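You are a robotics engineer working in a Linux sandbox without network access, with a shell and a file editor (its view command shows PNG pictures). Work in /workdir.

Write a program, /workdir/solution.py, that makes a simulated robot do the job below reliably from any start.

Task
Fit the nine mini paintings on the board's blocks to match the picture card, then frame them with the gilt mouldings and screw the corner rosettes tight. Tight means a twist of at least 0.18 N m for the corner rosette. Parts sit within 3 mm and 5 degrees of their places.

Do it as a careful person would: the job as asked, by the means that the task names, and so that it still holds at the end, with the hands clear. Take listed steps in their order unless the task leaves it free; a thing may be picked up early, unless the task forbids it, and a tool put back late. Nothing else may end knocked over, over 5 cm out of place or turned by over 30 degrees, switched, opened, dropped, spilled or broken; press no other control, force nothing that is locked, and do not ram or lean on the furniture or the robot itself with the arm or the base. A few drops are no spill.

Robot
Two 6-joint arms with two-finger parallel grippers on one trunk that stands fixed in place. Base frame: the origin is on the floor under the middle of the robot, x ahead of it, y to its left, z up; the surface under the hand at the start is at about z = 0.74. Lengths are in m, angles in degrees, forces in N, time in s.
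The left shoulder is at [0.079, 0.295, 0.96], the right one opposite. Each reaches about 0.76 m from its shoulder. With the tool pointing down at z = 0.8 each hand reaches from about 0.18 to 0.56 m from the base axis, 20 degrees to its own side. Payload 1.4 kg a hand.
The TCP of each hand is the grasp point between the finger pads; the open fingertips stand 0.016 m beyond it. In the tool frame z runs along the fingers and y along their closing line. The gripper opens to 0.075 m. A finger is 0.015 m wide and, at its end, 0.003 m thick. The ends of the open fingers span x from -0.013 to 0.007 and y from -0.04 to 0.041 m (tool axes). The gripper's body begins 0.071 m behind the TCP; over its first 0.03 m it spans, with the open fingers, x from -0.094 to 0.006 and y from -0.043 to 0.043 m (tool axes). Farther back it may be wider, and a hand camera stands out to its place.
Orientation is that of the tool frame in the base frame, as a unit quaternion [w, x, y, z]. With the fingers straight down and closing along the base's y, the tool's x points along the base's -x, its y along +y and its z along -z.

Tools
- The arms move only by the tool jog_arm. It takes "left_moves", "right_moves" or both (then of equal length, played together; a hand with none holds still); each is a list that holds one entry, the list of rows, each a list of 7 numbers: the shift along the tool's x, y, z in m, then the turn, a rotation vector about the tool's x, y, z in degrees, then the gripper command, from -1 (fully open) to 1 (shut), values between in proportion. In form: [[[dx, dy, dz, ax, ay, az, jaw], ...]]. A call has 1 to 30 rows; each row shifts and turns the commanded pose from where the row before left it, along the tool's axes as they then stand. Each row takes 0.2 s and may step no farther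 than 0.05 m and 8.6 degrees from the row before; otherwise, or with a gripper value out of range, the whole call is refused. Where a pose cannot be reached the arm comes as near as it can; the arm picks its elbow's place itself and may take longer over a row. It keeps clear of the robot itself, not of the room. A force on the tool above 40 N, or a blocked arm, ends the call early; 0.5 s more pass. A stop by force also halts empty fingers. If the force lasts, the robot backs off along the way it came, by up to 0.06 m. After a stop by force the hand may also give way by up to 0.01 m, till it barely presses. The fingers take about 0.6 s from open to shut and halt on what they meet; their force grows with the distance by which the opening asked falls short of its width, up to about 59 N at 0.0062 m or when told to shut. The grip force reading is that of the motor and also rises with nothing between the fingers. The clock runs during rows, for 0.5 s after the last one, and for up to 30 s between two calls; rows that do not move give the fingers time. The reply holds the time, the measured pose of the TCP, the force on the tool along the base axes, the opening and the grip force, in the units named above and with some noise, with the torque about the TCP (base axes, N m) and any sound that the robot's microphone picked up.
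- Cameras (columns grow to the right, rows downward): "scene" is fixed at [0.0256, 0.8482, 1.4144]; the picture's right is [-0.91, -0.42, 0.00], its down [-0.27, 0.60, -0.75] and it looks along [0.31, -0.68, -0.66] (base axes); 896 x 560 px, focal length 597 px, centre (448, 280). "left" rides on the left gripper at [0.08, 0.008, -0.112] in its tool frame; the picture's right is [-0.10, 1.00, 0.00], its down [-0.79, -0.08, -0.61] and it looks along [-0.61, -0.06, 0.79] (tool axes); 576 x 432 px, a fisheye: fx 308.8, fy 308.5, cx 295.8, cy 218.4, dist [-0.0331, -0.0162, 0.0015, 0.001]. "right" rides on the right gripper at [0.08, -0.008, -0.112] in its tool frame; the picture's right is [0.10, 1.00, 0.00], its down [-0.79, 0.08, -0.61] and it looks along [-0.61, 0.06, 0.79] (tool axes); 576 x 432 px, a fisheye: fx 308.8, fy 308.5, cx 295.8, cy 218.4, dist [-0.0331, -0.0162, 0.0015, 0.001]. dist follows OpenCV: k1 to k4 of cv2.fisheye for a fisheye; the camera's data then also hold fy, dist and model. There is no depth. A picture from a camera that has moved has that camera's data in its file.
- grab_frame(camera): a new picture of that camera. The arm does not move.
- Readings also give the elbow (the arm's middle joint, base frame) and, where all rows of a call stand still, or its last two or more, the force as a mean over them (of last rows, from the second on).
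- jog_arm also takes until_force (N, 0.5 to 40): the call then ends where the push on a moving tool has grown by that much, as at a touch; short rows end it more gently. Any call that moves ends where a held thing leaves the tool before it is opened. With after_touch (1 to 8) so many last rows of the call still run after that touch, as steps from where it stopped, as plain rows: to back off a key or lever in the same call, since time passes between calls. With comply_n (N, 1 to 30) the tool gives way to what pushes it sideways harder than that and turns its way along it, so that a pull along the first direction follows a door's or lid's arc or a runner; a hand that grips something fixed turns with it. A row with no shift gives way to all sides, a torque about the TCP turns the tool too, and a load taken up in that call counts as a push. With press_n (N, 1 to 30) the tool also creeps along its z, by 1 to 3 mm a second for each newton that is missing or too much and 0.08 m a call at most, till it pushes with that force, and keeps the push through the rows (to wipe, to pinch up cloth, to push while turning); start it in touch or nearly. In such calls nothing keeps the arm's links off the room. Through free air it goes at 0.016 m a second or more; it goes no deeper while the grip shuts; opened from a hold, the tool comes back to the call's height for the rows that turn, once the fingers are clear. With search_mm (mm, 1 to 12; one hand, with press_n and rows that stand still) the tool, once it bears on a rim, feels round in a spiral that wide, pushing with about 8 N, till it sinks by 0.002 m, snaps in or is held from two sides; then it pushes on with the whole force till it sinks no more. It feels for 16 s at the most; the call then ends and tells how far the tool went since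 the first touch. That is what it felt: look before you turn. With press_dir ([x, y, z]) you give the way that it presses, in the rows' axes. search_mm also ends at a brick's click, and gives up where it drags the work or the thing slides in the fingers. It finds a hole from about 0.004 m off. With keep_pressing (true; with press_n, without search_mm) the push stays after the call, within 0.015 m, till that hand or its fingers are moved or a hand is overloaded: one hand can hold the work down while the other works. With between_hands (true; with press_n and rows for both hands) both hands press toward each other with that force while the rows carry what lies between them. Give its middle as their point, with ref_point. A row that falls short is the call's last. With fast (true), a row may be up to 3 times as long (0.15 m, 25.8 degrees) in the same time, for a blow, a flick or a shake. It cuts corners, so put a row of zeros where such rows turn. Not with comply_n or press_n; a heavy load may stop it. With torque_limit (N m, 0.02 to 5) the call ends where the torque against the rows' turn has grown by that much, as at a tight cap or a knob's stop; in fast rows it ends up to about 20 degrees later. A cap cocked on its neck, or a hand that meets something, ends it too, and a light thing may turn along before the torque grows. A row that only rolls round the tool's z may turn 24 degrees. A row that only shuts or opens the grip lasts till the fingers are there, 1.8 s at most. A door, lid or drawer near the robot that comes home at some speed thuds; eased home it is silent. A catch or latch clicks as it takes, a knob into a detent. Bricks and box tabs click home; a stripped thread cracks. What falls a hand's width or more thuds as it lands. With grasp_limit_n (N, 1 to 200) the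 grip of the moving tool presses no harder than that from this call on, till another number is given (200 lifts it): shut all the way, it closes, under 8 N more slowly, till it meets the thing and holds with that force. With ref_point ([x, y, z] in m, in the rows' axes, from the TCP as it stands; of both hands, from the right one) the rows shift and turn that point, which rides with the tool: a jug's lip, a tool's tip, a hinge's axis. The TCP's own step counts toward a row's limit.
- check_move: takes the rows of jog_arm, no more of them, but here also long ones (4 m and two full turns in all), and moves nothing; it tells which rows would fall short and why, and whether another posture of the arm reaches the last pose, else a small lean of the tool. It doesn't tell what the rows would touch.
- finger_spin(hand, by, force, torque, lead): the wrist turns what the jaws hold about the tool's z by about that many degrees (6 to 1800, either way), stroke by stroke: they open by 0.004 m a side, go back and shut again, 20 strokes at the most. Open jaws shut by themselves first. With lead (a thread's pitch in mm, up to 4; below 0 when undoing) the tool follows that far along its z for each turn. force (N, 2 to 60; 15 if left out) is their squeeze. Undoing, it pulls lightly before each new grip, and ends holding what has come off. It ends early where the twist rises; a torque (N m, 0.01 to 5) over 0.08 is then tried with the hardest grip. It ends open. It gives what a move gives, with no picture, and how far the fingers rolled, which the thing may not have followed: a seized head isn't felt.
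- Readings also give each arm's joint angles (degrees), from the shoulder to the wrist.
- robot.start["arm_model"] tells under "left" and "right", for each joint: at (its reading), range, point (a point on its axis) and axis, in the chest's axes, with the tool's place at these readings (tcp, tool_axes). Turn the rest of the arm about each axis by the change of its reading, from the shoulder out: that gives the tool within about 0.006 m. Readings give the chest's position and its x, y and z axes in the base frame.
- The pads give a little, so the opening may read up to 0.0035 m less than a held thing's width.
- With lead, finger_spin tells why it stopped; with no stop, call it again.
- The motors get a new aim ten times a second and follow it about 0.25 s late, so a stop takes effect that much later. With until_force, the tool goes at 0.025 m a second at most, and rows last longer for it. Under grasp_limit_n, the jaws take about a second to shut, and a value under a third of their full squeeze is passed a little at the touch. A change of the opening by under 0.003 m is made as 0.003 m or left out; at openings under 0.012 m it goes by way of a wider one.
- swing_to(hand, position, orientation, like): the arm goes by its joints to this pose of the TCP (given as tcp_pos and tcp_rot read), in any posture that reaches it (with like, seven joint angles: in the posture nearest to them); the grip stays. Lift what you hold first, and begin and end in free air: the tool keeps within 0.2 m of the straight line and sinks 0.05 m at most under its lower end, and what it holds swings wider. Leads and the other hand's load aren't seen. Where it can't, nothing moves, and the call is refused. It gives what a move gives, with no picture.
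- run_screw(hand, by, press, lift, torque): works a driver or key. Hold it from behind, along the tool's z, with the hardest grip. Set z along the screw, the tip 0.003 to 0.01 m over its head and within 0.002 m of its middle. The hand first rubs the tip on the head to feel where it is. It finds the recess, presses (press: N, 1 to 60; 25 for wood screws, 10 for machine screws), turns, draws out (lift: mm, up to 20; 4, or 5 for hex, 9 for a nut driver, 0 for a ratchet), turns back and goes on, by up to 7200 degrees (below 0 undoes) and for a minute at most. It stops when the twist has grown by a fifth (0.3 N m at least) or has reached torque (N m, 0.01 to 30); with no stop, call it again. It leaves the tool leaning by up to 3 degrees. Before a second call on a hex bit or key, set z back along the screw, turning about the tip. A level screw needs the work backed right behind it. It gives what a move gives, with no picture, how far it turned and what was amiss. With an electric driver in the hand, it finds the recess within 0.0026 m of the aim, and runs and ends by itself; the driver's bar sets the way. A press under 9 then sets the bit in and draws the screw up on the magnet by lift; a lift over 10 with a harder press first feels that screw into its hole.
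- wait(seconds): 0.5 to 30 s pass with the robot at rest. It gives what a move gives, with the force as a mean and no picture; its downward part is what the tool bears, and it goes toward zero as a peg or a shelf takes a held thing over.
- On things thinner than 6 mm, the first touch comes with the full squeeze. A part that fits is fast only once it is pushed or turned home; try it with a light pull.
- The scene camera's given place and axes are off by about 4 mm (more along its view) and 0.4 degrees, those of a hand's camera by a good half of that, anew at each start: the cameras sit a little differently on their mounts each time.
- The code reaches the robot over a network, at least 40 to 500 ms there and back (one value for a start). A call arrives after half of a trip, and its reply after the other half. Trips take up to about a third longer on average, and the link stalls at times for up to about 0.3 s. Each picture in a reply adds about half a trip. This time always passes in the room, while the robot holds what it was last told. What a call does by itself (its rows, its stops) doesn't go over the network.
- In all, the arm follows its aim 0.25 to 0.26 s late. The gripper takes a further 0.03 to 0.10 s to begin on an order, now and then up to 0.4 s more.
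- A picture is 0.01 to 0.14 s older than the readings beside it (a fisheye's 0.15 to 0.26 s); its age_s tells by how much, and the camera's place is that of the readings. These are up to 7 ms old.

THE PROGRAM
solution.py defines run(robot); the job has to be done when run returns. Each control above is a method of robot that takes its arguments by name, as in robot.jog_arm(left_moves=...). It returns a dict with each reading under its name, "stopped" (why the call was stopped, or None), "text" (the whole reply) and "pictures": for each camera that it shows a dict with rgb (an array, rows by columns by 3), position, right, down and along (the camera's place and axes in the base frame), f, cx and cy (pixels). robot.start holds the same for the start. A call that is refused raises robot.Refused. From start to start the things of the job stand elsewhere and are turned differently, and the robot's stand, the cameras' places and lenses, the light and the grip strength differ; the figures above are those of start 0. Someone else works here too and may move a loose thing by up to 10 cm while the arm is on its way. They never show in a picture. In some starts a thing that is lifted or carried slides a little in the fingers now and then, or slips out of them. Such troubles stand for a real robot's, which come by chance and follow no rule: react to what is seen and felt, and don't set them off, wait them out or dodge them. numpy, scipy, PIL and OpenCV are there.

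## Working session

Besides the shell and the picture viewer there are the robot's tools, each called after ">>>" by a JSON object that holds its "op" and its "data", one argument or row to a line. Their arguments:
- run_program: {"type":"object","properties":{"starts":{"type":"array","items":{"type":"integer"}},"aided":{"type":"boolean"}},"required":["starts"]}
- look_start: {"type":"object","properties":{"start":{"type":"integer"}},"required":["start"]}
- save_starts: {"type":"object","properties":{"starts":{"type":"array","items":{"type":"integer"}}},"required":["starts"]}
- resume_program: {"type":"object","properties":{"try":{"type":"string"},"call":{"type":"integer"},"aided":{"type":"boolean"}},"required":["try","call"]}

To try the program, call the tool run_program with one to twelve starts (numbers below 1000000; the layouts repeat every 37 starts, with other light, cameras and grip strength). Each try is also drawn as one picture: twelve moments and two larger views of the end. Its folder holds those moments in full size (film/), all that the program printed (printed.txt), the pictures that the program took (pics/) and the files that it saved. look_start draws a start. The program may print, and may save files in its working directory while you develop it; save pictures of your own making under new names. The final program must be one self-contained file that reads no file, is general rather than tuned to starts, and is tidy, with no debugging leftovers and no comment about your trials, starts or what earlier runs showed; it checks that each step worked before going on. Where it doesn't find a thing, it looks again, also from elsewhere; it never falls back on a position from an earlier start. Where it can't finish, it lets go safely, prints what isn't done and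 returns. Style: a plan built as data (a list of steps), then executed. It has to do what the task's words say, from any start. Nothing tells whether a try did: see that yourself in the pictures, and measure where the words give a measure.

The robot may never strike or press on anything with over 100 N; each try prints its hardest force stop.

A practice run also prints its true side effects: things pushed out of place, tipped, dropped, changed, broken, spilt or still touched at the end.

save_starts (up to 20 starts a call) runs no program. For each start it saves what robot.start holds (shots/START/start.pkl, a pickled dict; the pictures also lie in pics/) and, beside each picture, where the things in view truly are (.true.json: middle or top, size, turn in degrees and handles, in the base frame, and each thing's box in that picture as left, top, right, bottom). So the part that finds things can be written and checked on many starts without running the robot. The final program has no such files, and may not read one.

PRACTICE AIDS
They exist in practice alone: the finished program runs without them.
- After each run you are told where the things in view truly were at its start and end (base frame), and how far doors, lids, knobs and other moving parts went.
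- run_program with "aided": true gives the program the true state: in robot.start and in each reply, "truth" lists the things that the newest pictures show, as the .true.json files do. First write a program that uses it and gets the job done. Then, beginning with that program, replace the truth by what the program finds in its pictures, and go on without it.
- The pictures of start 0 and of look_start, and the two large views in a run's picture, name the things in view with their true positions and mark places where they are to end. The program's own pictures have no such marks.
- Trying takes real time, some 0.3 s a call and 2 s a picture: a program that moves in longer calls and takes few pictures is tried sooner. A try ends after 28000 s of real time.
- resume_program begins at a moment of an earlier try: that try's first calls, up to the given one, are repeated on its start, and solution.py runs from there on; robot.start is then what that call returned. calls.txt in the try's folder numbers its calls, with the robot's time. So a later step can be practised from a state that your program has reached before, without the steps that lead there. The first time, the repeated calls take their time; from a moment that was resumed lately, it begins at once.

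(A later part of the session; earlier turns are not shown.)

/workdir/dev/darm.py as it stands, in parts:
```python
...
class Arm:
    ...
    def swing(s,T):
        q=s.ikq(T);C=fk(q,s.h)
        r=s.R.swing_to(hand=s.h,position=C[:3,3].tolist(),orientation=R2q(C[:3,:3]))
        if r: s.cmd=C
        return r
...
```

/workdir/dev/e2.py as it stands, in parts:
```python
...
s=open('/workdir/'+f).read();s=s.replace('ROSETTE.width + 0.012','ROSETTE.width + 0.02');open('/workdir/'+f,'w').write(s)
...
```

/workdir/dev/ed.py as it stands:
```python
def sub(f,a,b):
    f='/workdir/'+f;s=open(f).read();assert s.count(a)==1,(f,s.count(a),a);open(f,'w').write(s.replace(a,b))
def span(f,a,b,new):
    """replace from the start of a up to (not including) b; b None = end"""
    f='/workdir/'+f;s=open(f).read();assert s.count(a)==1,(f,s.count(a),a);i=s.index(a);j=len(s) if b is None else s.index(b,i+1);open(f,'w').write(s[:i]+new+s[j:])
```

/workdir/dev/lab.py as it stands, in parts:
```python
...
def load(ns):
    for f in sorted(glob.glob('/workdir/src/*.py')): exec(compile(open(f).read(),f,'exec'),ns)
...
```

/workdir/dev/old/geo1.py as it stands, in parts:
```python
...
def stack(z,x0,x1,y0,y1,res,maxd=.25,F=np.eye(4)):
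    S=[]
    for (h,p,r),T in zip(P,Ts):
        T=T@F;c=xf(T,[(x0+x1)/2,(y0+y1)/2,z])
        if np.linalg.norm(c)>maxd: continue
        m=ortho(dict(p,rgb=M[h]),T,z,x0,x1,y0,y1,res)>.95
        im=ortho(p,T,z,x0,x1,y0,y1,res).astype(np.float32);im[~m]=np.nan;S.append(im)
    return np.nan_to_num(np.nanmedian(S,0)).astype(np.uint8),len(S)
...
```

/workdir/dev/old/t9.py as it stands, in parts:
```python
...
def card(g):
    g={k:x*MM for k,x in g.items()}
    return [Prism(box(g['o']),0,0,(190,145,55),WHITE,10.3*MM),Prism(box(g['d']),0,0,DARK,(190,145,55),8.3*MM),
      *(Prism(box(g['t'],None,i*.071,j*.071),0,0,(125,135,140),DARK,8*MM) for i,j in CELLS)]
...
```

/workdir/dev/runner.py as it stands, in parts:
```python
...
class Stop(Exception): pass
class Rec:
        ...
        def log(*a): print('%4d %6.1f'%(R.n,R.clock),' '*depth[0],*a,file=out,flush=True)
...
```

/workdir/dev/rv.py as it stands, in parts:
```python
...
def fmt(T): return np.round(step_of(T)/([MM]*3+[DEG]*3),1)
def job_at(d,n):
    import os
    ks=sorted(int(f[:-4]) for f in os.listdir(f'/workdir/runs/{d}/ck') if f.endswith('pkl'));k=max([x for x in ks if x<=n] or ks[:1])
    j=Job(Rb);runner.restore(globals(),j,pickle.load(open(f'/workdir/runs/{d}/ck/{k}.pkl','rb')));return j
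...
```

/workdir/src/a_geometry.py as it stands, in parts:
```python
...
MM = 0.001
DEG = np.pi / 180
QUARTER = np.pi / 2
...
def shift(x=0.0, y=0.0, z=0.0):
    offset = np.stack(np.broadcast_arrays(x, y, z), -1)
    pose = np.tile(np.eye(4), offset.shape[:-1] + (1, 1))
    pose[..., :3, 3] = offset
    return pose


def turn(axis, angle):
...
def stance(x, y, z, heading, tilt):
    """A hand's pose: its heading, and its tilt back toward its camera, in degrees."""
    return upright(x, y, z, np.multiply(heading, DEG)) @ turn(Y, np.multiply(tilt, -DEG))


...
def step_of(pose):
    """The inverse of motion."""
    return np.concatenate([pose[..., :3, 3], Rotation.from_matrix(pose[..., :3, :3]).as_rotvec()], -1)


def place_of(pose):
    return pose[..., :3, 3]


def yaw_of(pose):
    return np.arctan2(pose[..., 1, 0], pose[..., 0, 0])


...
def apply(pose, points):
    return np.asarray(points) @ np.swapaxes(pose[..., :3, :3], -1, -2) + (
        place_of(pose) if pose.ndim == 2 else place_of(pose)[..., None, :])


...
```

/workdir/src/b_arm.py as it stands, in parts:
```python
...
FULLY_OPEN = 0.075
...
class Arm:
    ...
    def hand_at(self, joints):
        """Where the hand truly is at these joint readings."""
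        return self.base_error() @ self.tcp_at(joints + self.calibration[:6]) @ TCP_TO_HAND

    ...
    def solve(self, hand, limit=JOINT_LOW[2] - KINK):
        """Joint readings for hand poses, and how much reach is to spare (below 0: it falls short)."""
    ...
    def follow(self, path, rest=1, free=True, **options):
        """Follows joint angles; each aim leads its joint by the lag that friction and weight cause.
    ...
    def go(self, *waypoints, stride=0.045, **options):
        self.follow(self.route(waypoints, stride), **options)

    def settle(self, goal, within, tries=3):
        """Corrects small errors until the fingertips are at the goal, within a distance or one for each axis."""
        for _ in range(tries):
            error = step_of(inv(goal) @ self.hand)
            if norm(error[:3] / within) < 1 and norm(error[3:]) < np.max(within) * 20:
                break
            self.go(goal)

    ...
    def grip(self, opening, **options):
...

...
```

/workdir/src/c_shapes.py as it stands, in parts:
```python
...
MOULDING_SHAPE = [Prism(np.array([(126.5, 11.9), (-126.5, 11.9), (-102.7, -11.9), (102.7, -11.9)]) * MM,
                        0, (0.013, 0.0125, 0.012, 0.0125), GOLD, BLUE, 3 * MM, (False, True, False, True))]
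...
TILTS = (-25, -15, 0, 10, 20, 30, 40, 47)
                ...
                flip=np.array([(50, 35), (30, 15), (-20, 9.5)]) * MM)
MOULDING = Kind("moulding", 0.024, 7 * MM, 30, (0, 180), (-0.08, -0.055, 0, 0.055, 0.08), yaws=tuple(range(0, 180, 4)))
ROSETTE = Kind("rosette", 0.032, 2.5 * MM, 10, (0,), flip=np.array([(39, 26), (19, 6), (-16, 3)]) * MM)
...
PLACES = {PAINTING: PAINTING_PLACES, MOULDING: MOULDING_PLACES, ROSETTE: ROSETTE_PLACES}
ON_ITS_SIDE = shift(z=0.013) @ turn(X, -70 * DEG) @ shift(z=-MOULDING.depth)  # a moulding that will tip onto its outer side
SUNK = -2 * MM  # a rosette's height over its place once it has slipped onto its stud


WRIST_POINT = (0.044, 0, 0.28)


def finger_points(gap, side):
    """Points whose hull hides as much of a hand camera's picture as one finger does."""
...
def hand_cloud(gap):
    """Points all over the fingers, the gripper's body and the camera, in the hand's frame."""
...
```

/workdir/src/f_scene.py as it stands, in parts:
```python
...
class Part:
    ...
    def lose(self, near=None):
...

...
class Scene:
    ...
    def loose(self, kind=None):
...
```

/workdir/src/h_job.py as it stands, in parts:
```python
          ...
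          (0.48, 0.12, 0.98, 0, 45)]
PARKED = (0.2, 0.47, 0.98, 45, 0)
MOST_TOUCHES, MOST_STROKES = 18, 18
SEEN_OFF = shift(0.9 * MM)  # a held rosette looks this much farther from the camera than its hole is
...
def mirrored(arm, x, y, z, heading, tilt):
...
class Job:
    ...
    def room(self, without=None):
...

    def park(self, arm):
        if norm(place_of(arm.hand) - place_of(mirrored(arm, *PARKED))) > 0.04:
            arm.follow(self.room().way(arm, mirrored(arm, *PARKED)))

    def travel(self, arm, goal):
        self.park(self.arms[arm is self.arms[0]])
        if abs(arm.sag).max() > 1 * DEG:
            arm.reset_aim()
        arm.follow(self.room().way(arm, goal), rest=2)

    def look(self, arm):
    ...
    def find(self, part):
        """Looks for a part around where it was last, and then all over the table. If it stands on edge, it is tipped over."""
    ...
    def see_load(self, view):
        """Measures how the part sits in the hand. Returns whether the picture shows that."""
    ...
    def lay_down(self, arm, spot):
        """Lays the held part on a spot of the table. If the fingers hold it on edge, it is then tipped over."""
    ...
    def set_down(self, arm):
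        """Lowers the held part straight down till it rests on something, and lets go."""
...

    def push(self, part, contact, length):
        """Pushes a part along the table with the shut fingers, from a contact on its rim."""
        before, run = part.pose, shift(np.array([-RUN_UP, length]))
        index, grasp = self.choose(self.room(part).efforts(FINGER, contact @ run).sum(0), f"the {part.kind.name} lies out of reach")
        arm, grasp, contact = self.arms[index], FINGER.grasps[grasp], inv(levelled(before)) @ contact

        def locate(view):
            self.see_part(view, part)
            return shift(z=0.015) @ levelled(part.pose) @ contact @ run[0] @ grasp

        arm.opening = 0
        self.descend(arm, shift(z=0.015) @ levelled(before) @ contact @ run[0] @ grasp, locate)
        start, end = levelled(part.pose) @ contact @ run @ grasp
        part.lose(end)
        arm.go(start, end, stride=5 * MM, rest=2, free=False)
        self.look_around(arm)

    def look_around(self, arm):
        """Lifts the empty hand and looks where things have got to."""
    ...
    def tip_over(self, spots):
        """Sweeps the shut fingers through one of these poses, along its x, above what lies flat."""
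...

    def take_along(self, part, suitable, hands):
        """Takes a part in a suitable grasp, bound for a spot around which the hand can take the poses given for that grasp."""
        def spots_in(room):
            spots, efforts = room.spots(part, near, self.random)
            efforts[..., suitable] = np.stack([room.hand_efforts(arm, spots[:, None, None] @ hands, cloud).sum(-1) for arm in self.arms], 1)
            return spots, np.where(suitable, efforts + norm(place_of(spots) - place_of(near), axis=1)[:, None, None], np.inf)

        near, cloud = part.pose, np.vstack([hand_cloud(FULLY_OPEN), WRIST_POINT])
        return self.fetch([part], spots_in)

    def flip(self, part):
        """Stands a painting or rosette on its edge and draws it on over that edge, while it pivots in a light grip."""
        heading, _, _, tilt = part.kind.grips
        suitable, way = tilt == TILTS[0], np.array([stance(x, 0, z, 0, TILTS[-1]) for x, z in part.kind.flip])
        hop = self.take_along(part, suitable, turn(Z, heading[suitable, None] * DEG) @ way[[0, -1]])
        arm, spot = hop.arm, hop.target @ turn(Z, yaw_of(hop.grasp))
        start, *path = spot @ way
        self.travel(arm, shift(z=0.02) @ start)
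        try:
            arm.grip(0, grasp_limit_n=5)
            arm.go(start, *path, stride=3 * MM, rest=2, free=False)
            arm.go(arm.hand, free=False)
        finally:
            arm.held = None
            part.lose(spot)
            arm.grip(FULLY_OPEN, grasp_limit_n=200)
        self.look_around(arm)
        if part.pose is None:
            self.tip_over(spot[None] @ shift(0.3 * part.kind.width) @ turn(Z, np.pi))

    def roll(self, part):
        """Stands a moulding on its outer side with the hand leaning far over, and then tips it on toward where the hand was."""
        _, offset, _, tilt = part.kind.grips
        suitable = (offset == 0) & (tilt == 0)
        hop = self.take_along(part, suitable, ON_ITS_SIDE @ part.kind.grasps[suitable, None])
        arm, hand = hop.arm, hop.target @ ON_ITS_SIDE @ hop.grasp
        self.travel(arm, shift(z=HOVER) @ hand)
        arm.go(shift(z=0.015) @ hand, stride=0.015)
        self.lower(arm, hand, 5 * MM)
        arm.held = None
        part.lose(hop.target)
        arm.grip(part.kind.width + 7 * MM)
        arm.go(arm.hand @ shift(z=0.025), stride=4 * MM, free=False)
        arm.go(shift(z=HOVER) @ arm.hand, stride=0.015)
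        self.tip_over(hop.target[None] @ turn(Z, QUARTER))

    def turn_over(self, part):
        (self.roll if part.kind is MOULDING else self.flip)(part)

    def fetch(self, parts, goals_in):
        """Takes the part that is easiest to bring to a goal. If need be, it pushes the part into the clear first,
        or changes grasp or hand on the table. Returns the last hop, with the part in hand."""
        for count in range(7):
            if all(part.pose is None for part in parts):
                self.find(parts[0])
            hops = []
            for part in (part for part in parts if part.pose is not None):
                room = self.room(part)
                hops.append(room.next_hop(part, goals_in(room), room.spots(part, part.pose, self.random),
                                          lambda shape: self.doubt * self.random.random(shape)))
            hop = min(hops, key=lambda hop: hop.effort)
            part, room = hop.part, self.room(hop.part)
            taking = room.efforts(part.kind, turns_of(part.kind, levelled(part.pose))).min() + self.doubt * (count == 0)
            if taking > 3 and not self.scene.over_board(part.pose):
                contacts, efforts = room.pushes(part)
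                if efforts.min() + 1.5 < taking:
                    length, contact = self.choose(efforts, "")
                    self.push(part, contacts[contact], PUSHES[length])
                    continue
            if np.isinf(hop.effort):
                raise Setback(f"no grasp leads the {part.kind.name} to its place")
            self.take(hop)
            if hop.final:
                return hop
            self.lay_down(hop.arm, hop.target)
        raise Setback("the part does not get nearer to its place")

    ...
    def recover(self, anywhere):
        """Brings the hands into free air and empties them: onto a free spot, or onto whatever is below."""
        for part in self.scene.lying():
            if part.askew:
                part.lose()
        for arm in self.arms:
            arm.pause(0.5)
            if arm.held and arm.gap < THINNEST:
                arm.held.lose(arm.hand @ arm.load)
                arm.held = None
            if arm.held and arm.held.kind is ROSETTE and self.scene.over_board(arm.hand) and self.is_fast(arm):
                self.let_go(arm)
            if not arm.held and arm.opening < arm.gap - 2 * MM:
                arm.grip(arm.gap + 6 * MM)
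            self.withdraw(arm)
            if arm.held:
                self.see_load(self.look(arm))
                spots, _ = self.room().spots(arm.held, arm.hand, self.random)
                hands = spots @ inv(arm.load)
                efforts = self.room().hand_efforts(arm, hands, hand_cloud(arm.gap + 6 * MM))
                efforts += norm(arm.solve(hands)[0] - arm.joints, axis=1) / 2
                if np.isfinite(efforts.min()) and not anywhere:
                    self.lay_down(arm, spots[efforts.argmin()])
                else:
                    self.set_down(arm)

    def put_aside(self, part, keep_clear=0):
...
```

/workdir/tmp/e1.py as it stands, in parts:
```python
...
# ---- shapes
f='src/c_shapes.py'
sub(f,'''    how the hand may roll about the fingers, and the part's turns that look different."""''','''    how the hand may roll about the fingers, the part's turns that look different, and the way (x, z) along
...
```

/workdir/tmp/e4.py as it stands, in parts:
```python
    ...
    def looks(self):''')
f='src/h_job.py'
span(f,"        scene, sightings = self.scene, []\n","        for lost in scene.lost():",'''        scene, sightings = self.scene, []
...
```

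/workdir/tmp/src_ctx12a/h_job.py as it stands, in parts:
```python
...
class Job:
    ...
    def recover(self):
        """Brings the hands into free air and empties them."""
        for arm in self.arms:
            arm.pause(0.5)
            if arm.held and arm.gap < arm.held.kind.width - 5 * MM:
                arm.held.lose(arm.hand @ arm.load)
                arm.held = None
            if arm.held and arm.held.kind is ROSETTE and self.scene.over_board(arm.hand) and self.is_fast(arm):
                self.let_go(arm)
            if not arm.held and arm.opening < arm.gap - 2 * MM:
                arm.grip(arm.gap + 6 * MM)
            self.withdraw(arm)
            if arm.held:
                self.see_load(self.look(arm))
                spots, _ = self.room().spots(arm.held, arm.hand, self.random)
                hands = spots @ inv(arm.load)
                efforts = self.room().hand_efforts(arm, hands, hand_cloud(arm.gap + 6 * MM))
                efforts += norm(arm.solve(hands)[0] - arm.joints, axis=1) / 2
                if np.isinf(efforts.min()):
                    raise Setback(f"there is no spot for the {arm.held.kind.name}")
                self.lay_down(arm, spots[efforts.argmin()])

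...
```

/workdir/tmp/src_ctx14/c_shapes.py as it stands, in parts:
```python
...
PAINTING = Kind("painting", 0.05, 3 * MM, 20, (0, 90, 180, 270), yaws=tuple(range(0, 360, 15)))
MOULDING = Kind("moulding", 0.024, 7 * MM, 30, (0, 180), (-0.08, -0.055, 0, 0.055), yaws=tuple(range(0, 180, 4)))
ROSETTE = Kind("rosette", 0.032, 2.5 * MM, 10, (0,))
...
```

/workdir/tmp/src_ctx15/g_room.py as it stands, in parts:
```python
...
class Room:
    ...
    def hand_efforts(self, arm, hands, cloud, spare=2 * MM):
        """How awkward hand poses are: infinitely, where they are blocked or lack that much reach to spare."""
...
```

```bash
cd /workdir; python - <<'E'
import sys;sys.path.insert(0,'dev')
from ed import *
span('src/h_job.py','    def take_along(self','    def fetch(self','''    def flip(self, part):
        """Stands a painting or rosette on its edge and draws it on over that edge, while it pivots in a light grip."""
        def spots_in(room):
            spots, efforts = room.spots(part, near, self.random)
            hands = spots[:, None, None] @ turn(Z, heading[suitable, None] * DEG) @ way[[0, -1]]
            efforts[..., suitable] = np.stack([room.hand_efforts(arm, hands, hand_cloud(FULLY_OPEN)).sum(-1) for arm in self.arms], 1)
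            return spots, np.where(suitable, efforts + norm(place_of(spots) - place_of(near), axis=1)[:, None, None], np.inf)

        near, (heading, _, _, tilt) = part.pose, part.kind.grips
        suitable, way = tilt == TILTS[0], np.array([stance(x, 0, z, 0, TILTS[-1]) for x, z in part.kind.flip])
        hop = self.fetch([part], spots_in)
        arm, spot = hop.arm, hop.target @ turn(Z, yaw_of(hop.grasp))
        start, *path = spot @ way
        self.travel(arm, shift(z=0.02) @ start)
        try:
            arm.grip(0, grasp_limit_n=5)
            arm.go(start, *path, stride=3 * MM, rest=2, free=False)
            arm.go(arm.hand, free=False)
        finally:
            arm.held = None
            part.lose(spot)
            arm.grip(FULLY_OPEN, grasp_limit_n=200)
        self.look_around(arm)
        if part.pose is None:
            self.tip_over(spot[None] @ shift(0.3 * part.kind.width) @ turn(Z, np.pi))

    def hand_over(self, part):
        """Passes a moulding to the other hand, which comes from the opposite side and so holds it the other way up."""
        _, offset, _, tilt = part.kind.grips
        efforts = np.where((abs(offset) == offset.max()) & (0 <= tilt) & (tilt <= 20), 0, np.inf)
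        hop = self.fetch([part], lambda room: (MEETING[None], np.array([[efforts, efforts]])))
        giver, taker = hop.arm, self.other(hop.arm)
        pose = MEETING @ turn(X, -giver.side * QUARTER) @ turn(Z, yaw_of(hop.grasp))
        self.travel(giver, pose @ inv(giver.load))
        pose, along = giver.hand @ giver.load @ shift(z=0.0125) @ turn(Y, np.pi), place_of(inv(MEETING) @ giver.hand)[X]
        hand = MEETING @ turn(X, giver.side * QUARTER) @ stance(-along, 0, -0.012, 0, 10)
        taker.opening = FULLY_OPEN
        taker.follow(self.room().way(taker, hand @ shift(z=0.05)), rest=2)
        taker.go(hand, stride=0.01, rest=2)
        taker.grip(0)
        if min(giver.gap, taker.gap) > part.kind.width - 5 * MM:
            giver.held, taker.held, taker.load = None, part, inv(taker.hand) @ pose
            part.face_down, part.askew = False, True
            giver, taker = taker, giver
        taker.grip(FULLY_OPEN)
        taker.go(taker.hand @ shift(z=0.05), stride=0.015, free=False)
        self.travel(giver, mirrored(giver, *READY))
        self.put_down(giver)

    def turn_over(self, part):
        (self.hand_over if part.kind is MOULDING else self.flip)(part)

''')
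sub('src/h_job.py','''            if arm.held:
                self.see_load(self.look(arm))
                spots, _ = self.room().spots(arm.held, arm.hand, self.random)
                hands = spots @ inv(arm.load)
                efforts = self.room().hand_efforts(arm, hands, hand_cloud(arm.gap + 6 * MM))
                efforts += norm(arm.solve(hands)[0] - arm.joints, axis=1) / 2
                if np.isfinite(efforts.min()) and not anywhere:
                    self.lay_down(arm, spots[efforts.argmin()])
                else:
                    self.set_down(arm)
''','''            if arm.held:
                self.put_down(arm, anywhere)
''')
sub('src/h_job.py','''    def push(self, part, contact, length):''','''    def put_down(self, arm, anywhere=False):
        """Empties a hand: onto a free spot, or onto whatever is below."""
        self.see_load(self.look(arm))
        spots, _ = self.room().spots(arm.held, arm.hand, self.random)
        hands = spots @ inv(arm.load)
        efforts = self.room().hand_efforts(arm, hands, hand_cloud(arm.gap + 6 * MM))
        efforts += norm(arm.solve(hands)[0] - arm.joints, axis=1) / 2
        if np.isfinite(efforts.min()) and not anywhere:
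            self.lay_down(arm, spots[efforts.argmin()])
        else:
            self.set_down(arm)

    def push(self, part, contact, length):''')
sub('src/h_job.py','''"""Brings the hands into free air and empties them: onto a free spot, or onto whatever is below."""''','''"""Brings the hands into free air and empties them."""''')
sub('src/h_job.py','''        self.park(self.arms[arm is self.arms[0]])
''','''        self.park(self.other(arm))
''')
sub('src/h_job.py','''    def park(self, arm):''','''    def other(self, arm):
        return self.arms[arm is self.arms[0]]

    def park(self, arm):''')
sub('src/h_job.py','''PARKED = (0.2, 0.47, 0.98, 45, 0)
''','''PARKED, READY = (0.2, 0.47, 0.98, 45, 0), (0.42, 0.3, 0.9, 0, 10)
MEETING = shift(0.48, 0, 0.96)  # where a moulding passes from hand to hand
''')
sub('src/c_shapes.py','''ON_ITS_SIDE = shift(z=0.013) @ turn(X, -70 * DEG) @ shift(z=-MOULDING.depth)  # a moulding that will tip onto its outer side
''','')
sub('src/c_shapes.py','''WRIST_POINT = (0.044, 0, 0.28)


''','')
sub('src/c_shapes.py','(-0.08, -0.055, 0, 0.055, 0.08)','(-0.08, -0.055, 0, 0.055)')
E
cat > dev/p_roll.py <<'E'
"""turns mouldings over again and again"""
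import numpy as np, runner
def patch(G,job,R):
    Job=G['JobClass'];log=G['log']
    def truth(): return [(np.round(x['centre'],3).tolist(),x.get('tilt')) for x in R.truth if 'mould' in x['name']]
    op=Job.put_down
    def put(s,a,*x):
        log('PUT DOWN',a.name,'gap',a.gap);op(s,a,*x);s.look(a);log('AFTER',truth())
    Job.put_down=put
    def execute(job,plan):
        G['attempt'](job,'survey',job.survey);S=job.scene
        for k in range(6):
            p=S.loose(G['MOULDING'])[k%3]
            def act():
                if p.pose is None: job.find(p)
                if p.askew: return job.put_aside(p)
                p.face_down=False;os=G['is_plain'];G['is_plain']=lambda v,T:False
                try: job.turn_over(p)
                finally: G['is_plain']=os
                job.find(p);log('FOUND face_down',p.face_down)
            if not G['attempt'](job,'roll',act): G['attempt'](job,'recover',lambda:job.recover(False))
        raise runner.Stop()
    G['execute']=execute
E
cd dev; cat > t_meet.py <<'E'
from rv import *
j=job_at('051_start3716',450)
np.set_printoptions(linewidth=200,suppress=True)
for a in j.arms:
  for t,off in product((0,20),(-0.055,0.055)):
    h=MEETING@turn(X,-a.side*QUARTER)@stance(off,0,0.007,0,t)
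    for st in (mirrored(a,*PARKED),mirrored(a,0.4,0.3,0.8,-100,0)):
        a.joints=a.solve(st)[0];p=j.room().way(a,h)
        print(a.name,t,off,len(p),'maxstep',np.round(abs(np.diff(p,axis=0)).max(0)/DEG),'min',np.round(p.min(0)/DEG),'max',np.round(p.max(0)/DEG),'err',fmt(inv(h)@a.hand_at(p[-1])))
    a.joints=a.solve(h)[0];p=j.room().way(a,mirrored(a,*READY));print('   back',len(p),np.round(abs(np.diff(p,axis=0)).max(0)/DEG))
import glob,json
print(sorted(round(t['centre'][0] if 'centre' in t else t['top'][0],2) for f in glob.glob('/workdir/shots/*/pics/*scene.true.json') for t in (lambda d:d if isinstance(d,list) else d['things'])(json.load(open(f))) if 'card' in t['name']))
E
python t_meet.py; grep -n "hook\|def wrap\|for n in\|METH" runner.py | head -20
```

```text
left 0 -0.055 16 maxstep [ 6. 10.  4. 31.  8. 21.] min [-16.  -8. 107. -69.   5. -91.] max [ 45.  42. 123.  78.  72.   4.] err [-0. -0.  0.  0.  0.  0.]
left 0 -0.055 19 maxstep [ 4. 11.  6. 64. 13. 48.] min [-16.  18. 102. -69.  -3. -91.] max [ -7.  42. 115.  47.  72.  92.] err [-0. -0.  0.  0.  0.  0.]
   back 12 [ 3.  6.  5. 35. 13. 25.]
left 0 0.055 17 maxstep [ 6.  9.  6. 24.  7. 19.] min [-13.  -4.  78. -50.   5. -91.] max [ 44.  59. 110.  78.  76.   3.] err [-0.  0.  0.  0.  0.  0.]
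left 0 0.055 24 maxstep [ 2.  9.  7. 60. 11. 49.] min [-13.  18.  74. -50.  -3. -91.] max [ -7.  59. 115.  47.  76.  92.] err [-0.  0.  0.  0.  0.  0.]
   back 12 [ 2.  5.  6. 16. 11. 12.]
left 20 -0.055 16 maxstep [ 7. 13.  5. 26.  8. 13.] min [-18. -12. 107. -77.   5. -90.] max [ 45.  33. 142.  78.  53.   3.] err [-0.  0.  0. -0.  0. -0.]
left 20 -0.055 21 maxstep [ 5. 11.  4. 37. 13. 22.] min [-18.  18. 108. -77.  -3. -90.] max [ -7.  33. 132.  47.  56.  92.] err [-0.  0.  0. -0.  0. -0.]
   back 13 [ 2.  2.  6. 21. 12. 13.]
left 20 0.055 17 maxstep [ 6. 11.  6. 19.  7. 11.] min [-14.  -5. 102. -61.   5. -90.] max [ 44.  48. 121.  77.  55.   2.] err [ 0.  0. -0.  0.  0. -0.]
left 20 0.055 20 maxstep [ 3.  9.  7. 31. 11. 22.] min [-14.  18.  96. -61.  -3. -90.] max [ -6.  48. 115.  47.  58.  92.] err [ 0.  0. -0.  0.  0. -0.]
   back 12 [ 3.  4.  6. 35. 11. 24.]
right 0 -0.055 15 maxstep [ 6. 10.  3. 31.  8. 22.] min [-46.  -7. 106. -69. -75.  -1.] max [ 15.  41. 123.  78.  -8.  95.] err [ 0.  0. -0. -0. -0. -0.]
right 0 -0.055 19 maxstep [ 4. 11.  6. 67. 13. 50.] min [  6.  17. 102. -69. -75. -89.] max [ 15.  41. 115.  47.   1.  95.] err [ 0.  0. -0. -0. -0. -0.]
   back 12 [ 3.  5.  5. 36. 13. 27.]
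right 0 0.055 17 maxstep [ 6.  9.  6. 25.  7. 20.] min [-45.  -3.  79. -50. -78.  -0.] max [ 12.  58. 109.  77.  -7.  96.] err [ 0.  0. -0.  0. -0. -0.]
right 0 0.055 24 maxstep [ 3.  9.  7. 63. 11. 52.] min [  5.  17.  73. -50. -78. -89.] max [ 12.  58. 115.  48.   1.  96.] err [ 0.  0. -0.  0. -0. -0.]
   back 13 [ 2.  5.  7. 15. 11. 11.]
right 20 -0.055 16 maxstep [ 7. 13.  5. 26.  8. 14.] min [-47. -12. 106. -77. -57.   0.] max [ 17.  33. 142.  78.  -8.  95.] err [ 0.  0.  0. -0. -0. -0.]
right 20 -0.055 21 maxstep [ 5. 11.  4. 38. 13. 23.] min [  6.  17. 109. -77. -59. -89.] max [ 17.  33. 132.  47.   1.  95.] err [ 0.  0.  0. -0. -0. -0.]
   back 13 [ 2.  2.  6. 21. 12. 14.]
right 20 0.055 17 maxstep [ 6. 11.  6. 19.  7. 12.] min [-46.  -4. 102. -61. -58.   1.] max [ 13.  47. 121.  77.  -7.  95.] err [-0.  0.  0.  0.  0.  0.]
right 20 0.055 21 maxstep [ 3.  9.  6. 31. 11. 23.] min [  5.  17.  96. -61. -61. -89.] max [ 13.  47. 115.  47.   1.  95.] err [-0.  0.  0.  0.  0.  0.]
   back 12 [ 3.  4.  7. 36. 11. 24.]
[]
20:def wrap_run(G,resume=None,patch=None):
28:        def hook(cls,name,after=None,before=None):
49:        hook(Job,'take',before=lambda s,h:(h.arm.name,h.part.kind.name,s.scene.parts.index(h.part),'from',desc(h.source@h.grasp),'to',desc(h.target@h.grasp),'final' if h.final else 'stage','e%.1f'%h.effort))
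50:        hook(Job,'lower',after=lambda r,s,a,h,w:(fmt(inv(h)@a.hand),r));hook(Job,'grasp',after=lambda r,s,a,*k:('gap',a.gap,r))
57:        hook(Job,'see_work',after=lambda r,s,a:(fmt(inv(min(G['PAINTING_PLACES'] if a.held.kind.name=='painting' else G['MOULDING_PLACES'] if a.held.kind.name=='moulding' else G['ROSETTE_PLACES'],key=lambda p:np.linalg.norm((p-r)[:2,3])))@r),'B',fmt(s.scene.board)[[0,1,5]],q(),'F',a.force,'L',*LL))
58:        hook(Job,'steer',before=lambda *a,**k:());hook(Job,'is_fast',after=lambda r,s,a:(r,'Fz',a.force[2],'z%.1f'%((inv(s.scene.board)@a.hand@a.load)[2,3]/MM-33.5)));hook(Job,'touch',after=lambda r,s,a,p:('%.1f'%((r-(s.scene.board@p)[2,3])/MM),'kin',fmt(inv(s.hand_for(a,p))@a.hand)[:3],'Fz',a.force[2]))
59:        hook(Job,'lay_down',before=lambda s,a,T:(desc(T),))
60:        hook(Job,'find',before=lambda s,p:(p.kind.name,s.scene.parts.index(p)),after=lambda r,s,p:(desc(p.pose),'lean%.0f'%(G['lean_of'](p.pose)/DEG),'askew'*p.askew,'down'*p.face_down))
61:        hook(Scene,'search_askew',after=lambda r,s,v,p,g:(p.pose is not None,))
62:        hook(Job,'slide_board',before=lambda s,g,w:(desc(s.scene.board),desc(g)),after=lambda r,s,g,w:(desc(s.scene.board),))
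63:        hook(Arm,'haul',before=lambda a,g,w:(desc(a.hand),'to',desc(g)),after=lambda r,a,g,w:(fmt(inv(g)@a.hand),'gap',a.gap))
70:        hook(Job,'push',before=lambda s,p,c,l:(p.kind.name,desc(p.pose),desc(c),'%.2f'%l),after=lambda r,s,p,c,l:(None if p.pose is None else desc(p.pose),))
71:        hook(Job,'turn_over',before=lambda s,p:(p.kind.name,desc(p.pose)),after=lambda r,s,p:(None if p.pose is None else desc(p.pose),p.face_down))
72:        hook(Job,'tip_over',before=lambda s,p:(desc(p[0]),))
73:        hook(Job,'get_to_know',after=lambda r,s,a:(a.name,desc(r[1]),a.fingertips is not None,a.calibration/([DEG]*6+[MM]*3+[DEG]*2+[MM]*3+[DEG]*3)))
74:        hook(Job,'survey',after=lambda r,s:([None if p.pose is None else desc(p.pose) for p in s.scene.parts],))
75:        hook(Job,'nudge',before=lambda s,p,x,pl,r=.03:('%.2f'%x,pl,r));hook(Job,'stroke',after=lambda r,s,a,h,gently:(r,'z%.1f'%((inv(s.scene.board)@a.hand)[2,3]/MM),'turned %.0f'%((G['yaw_of'](inv(a.hand)@h[0])/DEG+30)%360-30),'T',a.torque[2],'F',a.force,'gap',a.gap))
76:        hook(Job,'look_at',after=lambda r,s,p:(r.arm.name,desc(r.hand),'eye',fmt(inv(p.pose)@r.camera)[:3].round(),q()))
77:        hook(Scene,'gaps',after=lambda r,s,v,p:(None if r is None else r/MM,q()))
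78:        hook(Scene,'sits',after=lambda r,s,v,p:(r,fmt(inv(s.board@p.place)@last[0].pose),q(),'B',fmt(s.board)[[0,1,2,5]]))
```

```bash
cd /workdir; python - <<'E'
import sys;sys.path.insert(0,'dev')
from ed import *
span('src/h_job.py','''        giver, taker = hop.arm, self.other(hop.arm)''','''    def turn_over(self''','''        holder, free = hop.arm, self.other(hop.arm)
        free.opening = FULLY_OPEN
        for arm in (holder, free):
            arm.follow(self.room().way(arm, mirrored(arm, *READY)))
        holder.swing(MEETING @ turn(X, -holder.side * QUARTER) @ turn(Z, yaw_of(hop.grasp)) @ inv(holder.load))
        hand = MEETING @ turn(X, holder.side * QUARTER) @ stance(MEETING[X, 3] - holder.hand[X, 3], 0, -0.012, 0, 10)
        free.swing(hand @ shift(z=0.05))
        free.go(hand, stride=0.01, rest=2)
        free.grip(0)
        if min(holder.gap, free.gap) > part.kind.width - 5 * MM:
            free.load = inv(free.hand) @ holder.hand @ holder.load @ shift(z=0.0125) @ turn(Y, np.pi)
            holder, free = free, holder
            holder.held, free.held, part.face_down, part.askew = part, None, False, True
        free.grip(FULLY_OPEN)
        free.go(free.hand @ shift(z=0.05), stride=0.015, free=False)
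        for arm in (free, holder):
            arm.swing(mirrored(arm, *READY))
        self.put_down(holder)

''')
sub('src/h_job.py','(0.42, 0.3, 0.9, 0, 10)','(0.42, 0.3, 0.93, 0, 10)')
sub('src/b_arm.py','''    def settle(self, goal''','''    def swing(self, goal):
        """Goes to a hand pose with each joint at an even pace."""
        self.follow(np.linspace(self.joints, self.solve(goal)[0], 29)[1:], rest=2)

    def settle(self, goal''')
E
cd dev; cat > t_meet.py <<'E'
from rv import *
import os
j=job_at('051_start3716',450)
np.set_printoptions(linewidth=200,suppress=True)
for a in j.arms[:1]:
  for t,off in product((0,20),(-0.055,0.055)):
    g=stance(off,0,0.007,0,t);h=MEETING@turn(X,-a.side*QUARTER)@g
    hs=a.hand_at(np.linspace(a.solve(mirrored(a,*READY))[0],a.solve(h)[0],29))
    P=apply(hs,np.vstack([hand_cloud(.075),apply(inv(g),MOULDING_SHAPE[0].hull)])).reshape(-1,3)
    st=step_of(inv(hs[:-1])@hs[1:])
    print(t,off,P.min(0).round(2),P.max(0).round(2),norm(st[:,:3],axis=1).max().round(3),(norm(st[:,3:],axis=1).max()/DEG).round(1))
xs=[]
for d in sorted(os.listdir('/workdir/runs'))[-50:]:
    try: S=job_at(d,200).scene;xs.append(round((S.card@shift(0,-.154))[0,3],2))
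    except Exception as e: pass
print(sorted(xs))
E
python t_meet.py; cd ..; python dev/build.py dev - p_roll
```

```text
0 -0.055 [ 0.3 -0.   0.9] [0.7 0.4 1.1] 0.023 4.8
0 0.055 [ 0.2 -0.   0.8] [0.7 0.4 1.1] 0.024 4.9
20 -0.055 [ 0.3 -0.   0.9] [0.7 0.4 1.1] 0.021 4.3
20 0.055 [ 0.2 -0.   0.9] [0.7 0.4 1.1] 0.022 4.5
[np.float64(0.59), np.float64(0.6), np.float64(0.62), np.float64(0.62), np.float64(0.62), np.float64(0.63), np.float64(0.63), np.float64(0.63), np.float64(0.64), np.float64(0.64), np.float64(0.64), np.float64(0.64), np.float64(0.65), np.float64(0.65), np.float64(0.65), np.float64(0.65), np.float64(0.65), np.float64(0.65), np.float64(0.66), np.float64(0.67), np.float64(0.67), np.float64(0.67), np.float64(0.67), np.float64(0.67), np.float64(0.67), np.float64(0.68), np.float64(0.68), np.float64(0.68), np.float64(0.7), np.float64(0.7), np.float64(0.7), np.float64(0.71), np.float64(0.71), np.float64(0.72), np.float64(0.72), np.float64(0.72), np.float64(0.72), np.float64(0.73), np.float64(0.73), np.float64(0.75), np.float64(0.75), np.float64(0.75), np.float64(0.75), np.float64(0.75), np.float64(0.75), np.float64(0.75), np.float64(0.76), np.float64(0.76), np.float64(0.77), np.float64(0.77)]
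2276 lines
```

```bash
cd /workdir; sed -i 's/^MEETING = shift(0.48, 0, 0.96)/MEETING = shift(0.47, 0, 0.98)/' src/h_job.py; python dev/build.py dev - p_roll
```

```text
2276 lines
```

>>> {"op": "run_program", "data": {
  "starts": [3706,3711,3722],
  "aided": true
}}

```text
start 3706: the program ran to its end; ended at 1334 s after 349 calls; force stops 0; side effects: none; picture: runs/054_start3706/film.png
truly, at the start (base frame, m): mounting board middle [0.428, 0.094, 0.757], turned -17.0 degrees; mini painting middle [0.423, 0.527, 0.746], turned -89.0 degrees; mini painting middle [0.215, 0.188, 0.746], turned 92.0 degrees; mini painting middle [0.628, 0.414, 0.746], turned 73.0 degrees; mini painting middle [0.49, 0.431, 0.746], turned 122.0 degrees; mini painting middle [0.315, 0.507, 0.746], turned -173.0 degrees; mini painting middle [0.268, 0.302, 0.746], turned 151.0 degrees; mini painting middle [0.367, 0.378, 0.746], turned -3.0 degrees; mini painting middle [0.537, 0.326, 0.746], turned -141.0 degrees; mini painting middle [0.362, 0.306, 0.746], turned 5.0 degrees; gilt moulding middle [0.352, -0.1, 0.747], turned -1.0 degrees; gilt moulding middle [0.401, -0.152, 0.747], turned -178.0 degrees; gilt moulding middle [0.38, -0.202, 0.747], turned -180.0 degrees; gilt moulding middle [0.408, -0.251, 0.747], turned -4.0 degrees; corner rosette middle [0.27, -0.319, 0.746], turned -41.0 degrees; corner rosette middle [0.57, -0.305, 0.746], turned 79.0 degrees
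truly, at the end (base frame, m): 
roll: the moulding is not where it was
roll: stopped in row 3 (left hand): the held thing left the tool; the commanded pose is now the measured one
dev stop

start 3711: the program ran to its end; ended at 854 s after 310 calls; force stops 0; side effects: none; picture: runs/054_start3711/film.png
truly, at the start (base frame, m): mounting board middle [0.38, -0.01, 0.757], turned -90.0 degrees; mini painting middle [0.377, 0.339, 0.746], turned 154.0 degrees; mini painting middle [0.243, 0.182, 0.746], turned -131.0 degrees; mini painting middle [0.591, 0.352, 0.746], turned 94.0 degrees; mini painting middle [0.583, 0.28, 0.746], turned 93.0 degrees; mini painting middle [0.371, 0.439, 0.746], turned -155.0 degrees; mini painting middle [0.371, 0.243, 0.746], turned 108.0 degrees; mini painting middle [0.242, 0.302, 0.746], turned 88.0 degrees; mini painting middle [0.212, -0.011, 0.746], turned 180.0 degrees; mini painting middle [0.565, 0.116, 0.746], turned 142.0 degrees; gilt moulding middle [0.382, -0.191, 0.747], turned -1.0 degrees; gilt moulding middle [0.325, -0.242, 0.747], turned 176.0 degrees; gilt moulding middle [0.392, -0.298, 0.747], turned -178.0 degrees; gilt moulding middle [0.595, -0.419, 0.747], turned -3.0 degrees; corner rosette middle [0.404, -0.508, 0.746], turned -139.0 degrees; corner rosette middle [0.392, -0.37, 0.746], turned -90.0 degrees
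truly, at the end (base frame, m): mounting board middle [0.38, -0.01, 0.757], turned -90.0 degrees; mini painting middle [0.377, 0.339, 0.746], turned 154.0 degrees; mini painting middle [0.243, 0.182, 0.746], turned -131.0 degrees; mini painting middle [0.591, 0.352, 0.746], turned 94.0 degrees; mini painting middle [0.583, 0.28, 0.746], turned 93.0 degrees; mini painting middle [0.371, 0.439, 0.746], turned -155.0 degrees; mini painting middle [0.371, 0.243, 0.746], turned 108.0 degrees; mini painting middle [0.242, 0.302, 0.746], turned 88.0 degrees; mini painting middle [0.212, -0.011, 0.746], turned 180.0 degrees; mini painting middle [0.565, 0.116, 0.746], turned 142.0 degrees; gilt moulding middle [0.382, -0.191, 0.747], turned -1.0 degrees; gilt moulding middle [0.572, 0.448, 0.747], turned -146.0 degrees; gilt moulding middle [0.572, 0.442, 0.761], turned 180.0 degrees; gilt moulding middle [0.501, -0.448, 0.747], turned -100.0 degrees; corner rosette middle [0.404, -0.508, 0.746], turned -139.0 degrees; corner rosette middle [0.392, -0.37, 0.746], turned -90.0 degrees
roll: the moulding is not where it was
roll: the moulding is not where it was
dev stop

start 3722: the program ran to its end; ended at 236 s after 98 calls; force stops 0; side effects: nine side0 is still touched; picture: runs/054_start3722/film.png
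truly, at the start (base frame, m): mounting board middle [0.43, 0.09, 0.757], turned -90.0 degrees; mini painting middle [0.619, 0.227, 0.746], turned -66.0 degrees; mini painting middle [0.41, 0.275, 0.746], turned 88.0 degrees; mini painting middle [0.28, 0.368, 0.746], turned 3.0 degrees; mini painting middle [0.423, 0.57, 0.746], turned -148.0 degrees; mini painting middle [0.423, 0.451, 0.746], turned -44.0 degrees; mini painting middle [0.397, 0.353, 0.746], turned 4.0 degrees; mini painting middle [0.599, 0.552, 0.746], turned 165.0 degrees; mini painting middle [0.641, 0.112, 0.746], turned 38.0 degrees; mini painting middle [0.587, 0.429, 0.746], turned -105.0 degrees; gilt moulding middle [0.505, -0.084, 0.747], turned 177.0 degrees; gilt moulding middle [0.361, -0.146, 0.747], turned -179.0 degrees; gilt moulding middle [0.484, -0.209, 0.747], turned 176.0 degrees; gilt moulding middle [0.43, -0.258, 0.747], turned 0.0 degrees; corner rosette middle [0.472, -0.325, 0.746], turned 152.0 degrees; corner rosette middle [0.523, -0.459, 0.746], turned -33.0 degrees
truly, at the end (base frame, m): mounting board middle [0.43, 0.09, 0.757], turned -90.0 degrees; mini painting middle [0.619, 0.227, 0.746], turned -66.0 degrees; mini painting middle [0.41, 0.275, 0.746], turned 88.0 degrees; mini painting middle [0.28, 0.368, 0.746], turned 3.0 degrees; mini painting middle [0.423, 0.57, 0.746], turned -148.0 degrees; mini painting middle [0.423, 0.451, 0.746], turned -44.0 degrees; mini painting middle [0.397, 0.353, 0.746], turned 4.0 degrees; mini painting middle [0.599, 0.552, 0.746], turned 165.0 degrees; mini painting middle [0.641, 0.112, 0.746], turned 38.0 degrees; mini painting middle [0.587, 0.429, 0.746], turned -105.0 degrees; gilt moulding middle [0.357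, 0.298, 0.931], turned 179.0 degrees; gilt moulding middle [0.361, -0.146, 0.747], turned -179.0 degrees; gilt moulding middle [0.484, -0.209, 0.747], turned 176.0 degrees; gilt moulding middle [0.43, -0.258, 0.747], turned 0.0 degrees; corner rosette middle [0.472, -0.325, 0.746], turned 152.0 degrees; corner rosette middle [0.523, -0.459, 0.746], turned -33.0 degrees
      ~^^^^^^^^
  File "solution.py", line 1838, in turn_over
    (self.hand_over if part.kind is MOULDING else self.flip)(part)
    ~~~~~~~~~~~~~~~~~~~~~~~~~~~~~~~~~~~~~~~~~~~~~~~~~~~~~~~~^^^^^^
  File "solution.py", line 1835, in hand_over
    self.put_down(holder)
    ~~~~~~~~~~~~~^^^^^^^^
  File "/workdir/dev/p_roll.py", line 8, in put
    log('PUT DOWN',a.name,'gap',a.gap);op(s,a,*x);s.look(a);log('AFTER',truth())
                                       ~~^^^^^^^^
  File "solution.py", line 1748, in put_down
    if np.isfinite(efforts.min()) and not anywhere:
                   ~~~~~~~~~~~^^
    return umr_minimum(a, axis, None, out, keepdims, initial, where)
ValueError: zero-size array to reduction operation minimum which has no identity
```

```bash
cd /workdir; for s in 3706 3711 3722; do echo == $s; grep -n "turn_over\|PUT\|AFTER\|FOUND\|roll\|SETBACK\|lay_down\|take" runs/054_start$s/trace.txt | cut -c1-250; done
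```

```text
== 3706
5:  74  154.5  ===== roll real 173 cpu 61
6:  74  154.5  turn_over moulding (0.351 -0.099 0.740 h178 t0)
7:  74  154.5   take right moulding 9 from (0.297 -0.098 0.747 h-2 t10) to (0.524 -0.000 0.987 h180 t10) final e0.0
13:  96  237.9   PUT DOWN left gap 0.023
15: 104  252.7   AFTER [([0.367, 0.297, 0.759], 180), ([0.401, -0.152, 0.747], 0), ([0.38, -0.202, 0.747], 0), ([0.408, -0.251, 0.747], 0)]
16: 104  252.7  turn_over None False
21: 107  259.1  FOUND face_down False
22: 107  259.1  ===== roll real 247 cpu 68
23: 107  259.1  turn_over moulding (0.410 -0.251 0.743 h176 t0)
24: 107  259.1   take right moulding 11 from (0.355 -0.247 0.750 h-4 t10) to (0.524 -0.000 0.987 h180 t10) final e0.0
30: 128  320.9   PUT DOWN left gap 0.023
32: 129  320.9   lay_down (0.493 0.597 0.740 h149 t0)
34: 141  339.5   AFTER []
35: 141  339.5  turn_over None False
42: 144  344.8  FOUND face_down False
43: 144  344.8  ===== roll real 313 cpu 73
44: 144  344.8  turn_over moulding (0.381 -0.202 0.739 h-0 t0)
45: 144  344.8   take right moulding 13 from (0.327 -0.201 0.746 h-0 t10) to (0.416 0.000 0.987 h0 t10) final e0.0
51: 170  408.5   PUT DOWN left gap 0.023
53: 178  423.2   AFTER []
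54: 178  423.2  turn_over None False
133: 235  798.2  FOUND face_down False
134: 235  798.2  ===== roll real 828 cpu 364
141: 243  858.3  turn_over moulding (0.355 0.344 0.741 h-180 t-0)
142: 243  858.3   take left moulding 9 from (0.301 0.344 0.748 h0 t10) to (0.524 -0.000 0.987 h180 t10) final e0.0
146: 245  873.4  SETBACK Setback('the moulding is not where it was')
148: 251  892.2  ===== roll real 929 cpu 427
149: 251  892.2  turn_over moulding (0.494 0.598 0.739 h149 t-0)
150: 251  892.2   take left moulding 11 from (0.446 0.627 0.746 h149 t10) to (0.526 0.000 0.987 h0 t10) final e0.0
156: 268  914.6  SETBACK Setback('stopped in row 3 (left hand): the held thing left the tool; the commanded pose is now the measured one')
158: 274  920.9  ===== roll real 945 cpu 428
227: 330 1299.9  take left moulding 13 from (0.371 0.300 0.772 h0 t0) to (0.245 0.422 0.747 h101 t0) final e0.3
231: 341 1322.0  lay_down (0.245 0.422 0.740 h101 t0)
== 3711
5:  69  162.4  ===== roll real 180 cpu 70
6:  69  162.4  turn_over moulding (0.598 -0.418 0.738 h177 t-0)
7:  69  162.4   take right moulding 9 from (0.544 -0.416 0.745 h-3 t10) to (0.524 -0.000 0.987 h180 t10) final e0.0
13:  98  263.7   PUT DOWN left gap 0.0229
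15:  99  263.7   lay_down (0.396 0.543 0.740 h6 t0)
17: 109  281.5   AFTER [([0.382, -0.191, 0.747], 0), ([0.325, -0.242, 0.747], 0), ([0.392, -0.298, 0.747], 0), ([0.393, 0.543, 0.747], 180)]
18: 109  281.5  turn_over None False
26: 113  291.1  FOUND face_down False
27: 113  291.1  ===== roll real 265 cpu 78
28: 113  291.1  turn_over moulding (0.394 -0.299 0.741 h2 t-0)
29: 113  291.1   take right moulding 11 from (0.339 -0.302 0.748 h2 t10) to (0.416 0.000 0.987 h0 t10) final e0.0
33: 116  301.8  SETBACK Setback('the moulding is not where it was')
35: 122  317.6  ===== roll real 284 cpu 85
36: 122  317.6  turn_over moulding (0.328 -0.242 0.740 h-3 t0)
37: 122  317.6   take right moulding 13 from (0.384 -0.246 0.747 h-3 t10) to (0.526 0.000 0.987 h0 t10) final e0.0
43: 141  371.8   PUT DOWN left gap 0.023
45: 142  371.8   lay_down (0.576 0.449 0.740 h-146 t0)
47: 152  389.3   AFTER [([0.382, -0.191, 0.747], 0), ([0.572, 0.448, 0.747], 180), ([0.339, -0.317, 0.747], 0), ([0.393, 0.543, 0.747], 180)]
48: 152  389.3  turn_over None False
71: 176  476.9  FOUND face_down False
72: 176  476.9  ===== roll real 413 cpu 122
73: 176  476.9  turn_over moulding (0.396 0.548 0.740 h6 t-0)
74: 176  476.9   take left moulding 9 from (0.342 0.542 0.747 h6 t10) to (0.416 0.000 0.987 h0 t10) final e0.0
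80: 197  538.5   PUT DOWN right gap 0.023
82: 198  538.5   lay_down (0.503 -0.448 0.740 h80 t0)
84: 208  556.2   AFTER [([0.382, -0.191, 0.747], 0), ([0.572, 0.448, 0.747], 180), ([0.339, -0.317, 0.747], 0), ([0.501, -0.448, 0.747], 0)]
85: 208  556.2  turn_over None False
93: 214  571.7  FOUND face_down False
94: 214  571.7  ===== roll real 481 cpu 128
95: 214  571.7  turn_over moulding (0.582 0.449 0.738 h-146 t-0)
96: 214  571.7   take left moulding 11 from (0.537 0.418 0.745 h34 t10) to (0.524 -0.000 0.987 h180 t10) final e0.0
100: 217  581.8  SETBACK Setback('the moulding is not where it was')
102: 223  592.0  ===== roll real 492 cpu 130
103: 223  592.0  turn_over moulding (0.340 -0.316 0.740 h2 t-0)
104: 223  592.0   take right moulding 13 from (0.396 -0.314 0.747 h2 t10) to (0.526 0.000 0.987 h0 t10) final e0.0
110: 242  650.4   PUT DOWN left gap 0.023
112: 243  650.4   lay_down (0.578 0.443 0.740 h180 t0)
114: 253  668.2   AFTER [([0.382, -0.191, 0.747], 0), ([0.572, 0.448, 0.747], 180), ([0.572, 0.442, 0.761], 180), ([0.501, -0.448, 0.747], 0)]
115: 253  668.2  turn_over None False
199: 310  853.0  FOUND face_down False
== 3722
5:  74  152.5  ===== roll real 175 cpu 64
6:  74  152.5  turn_over moulding (0.509 -0.084 0.738 h-4 t-0)
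7:  74  152.5   take right moulding 9 from (0.454 -0.080 0.745 h-4 t10) to (0.416 0.000 0.987 h0 t10) final e0.0
13:  97  235.4   PUT DOWN left gap 0.0228
22:  File "/workdir/dev/p_roll.py", line 21, in execute
23:    if not G['attempt'](job,'roll',act): G['attempt'](job,'recover',lambda:job.recover(False))
33:  File "/workdir/dev/p_roll.py", line 18, in act
34:    try: job.turn_over(p)
39:  File "solution.py", line 1838, in turn_over
45:  File "/workdir/dev/p_roll.py", line 8, in put
46:    log('PUT DOWN',a.name,'gap',a.gap);op(s,a,*x);s.look(a);log('AFTER',truth())
```

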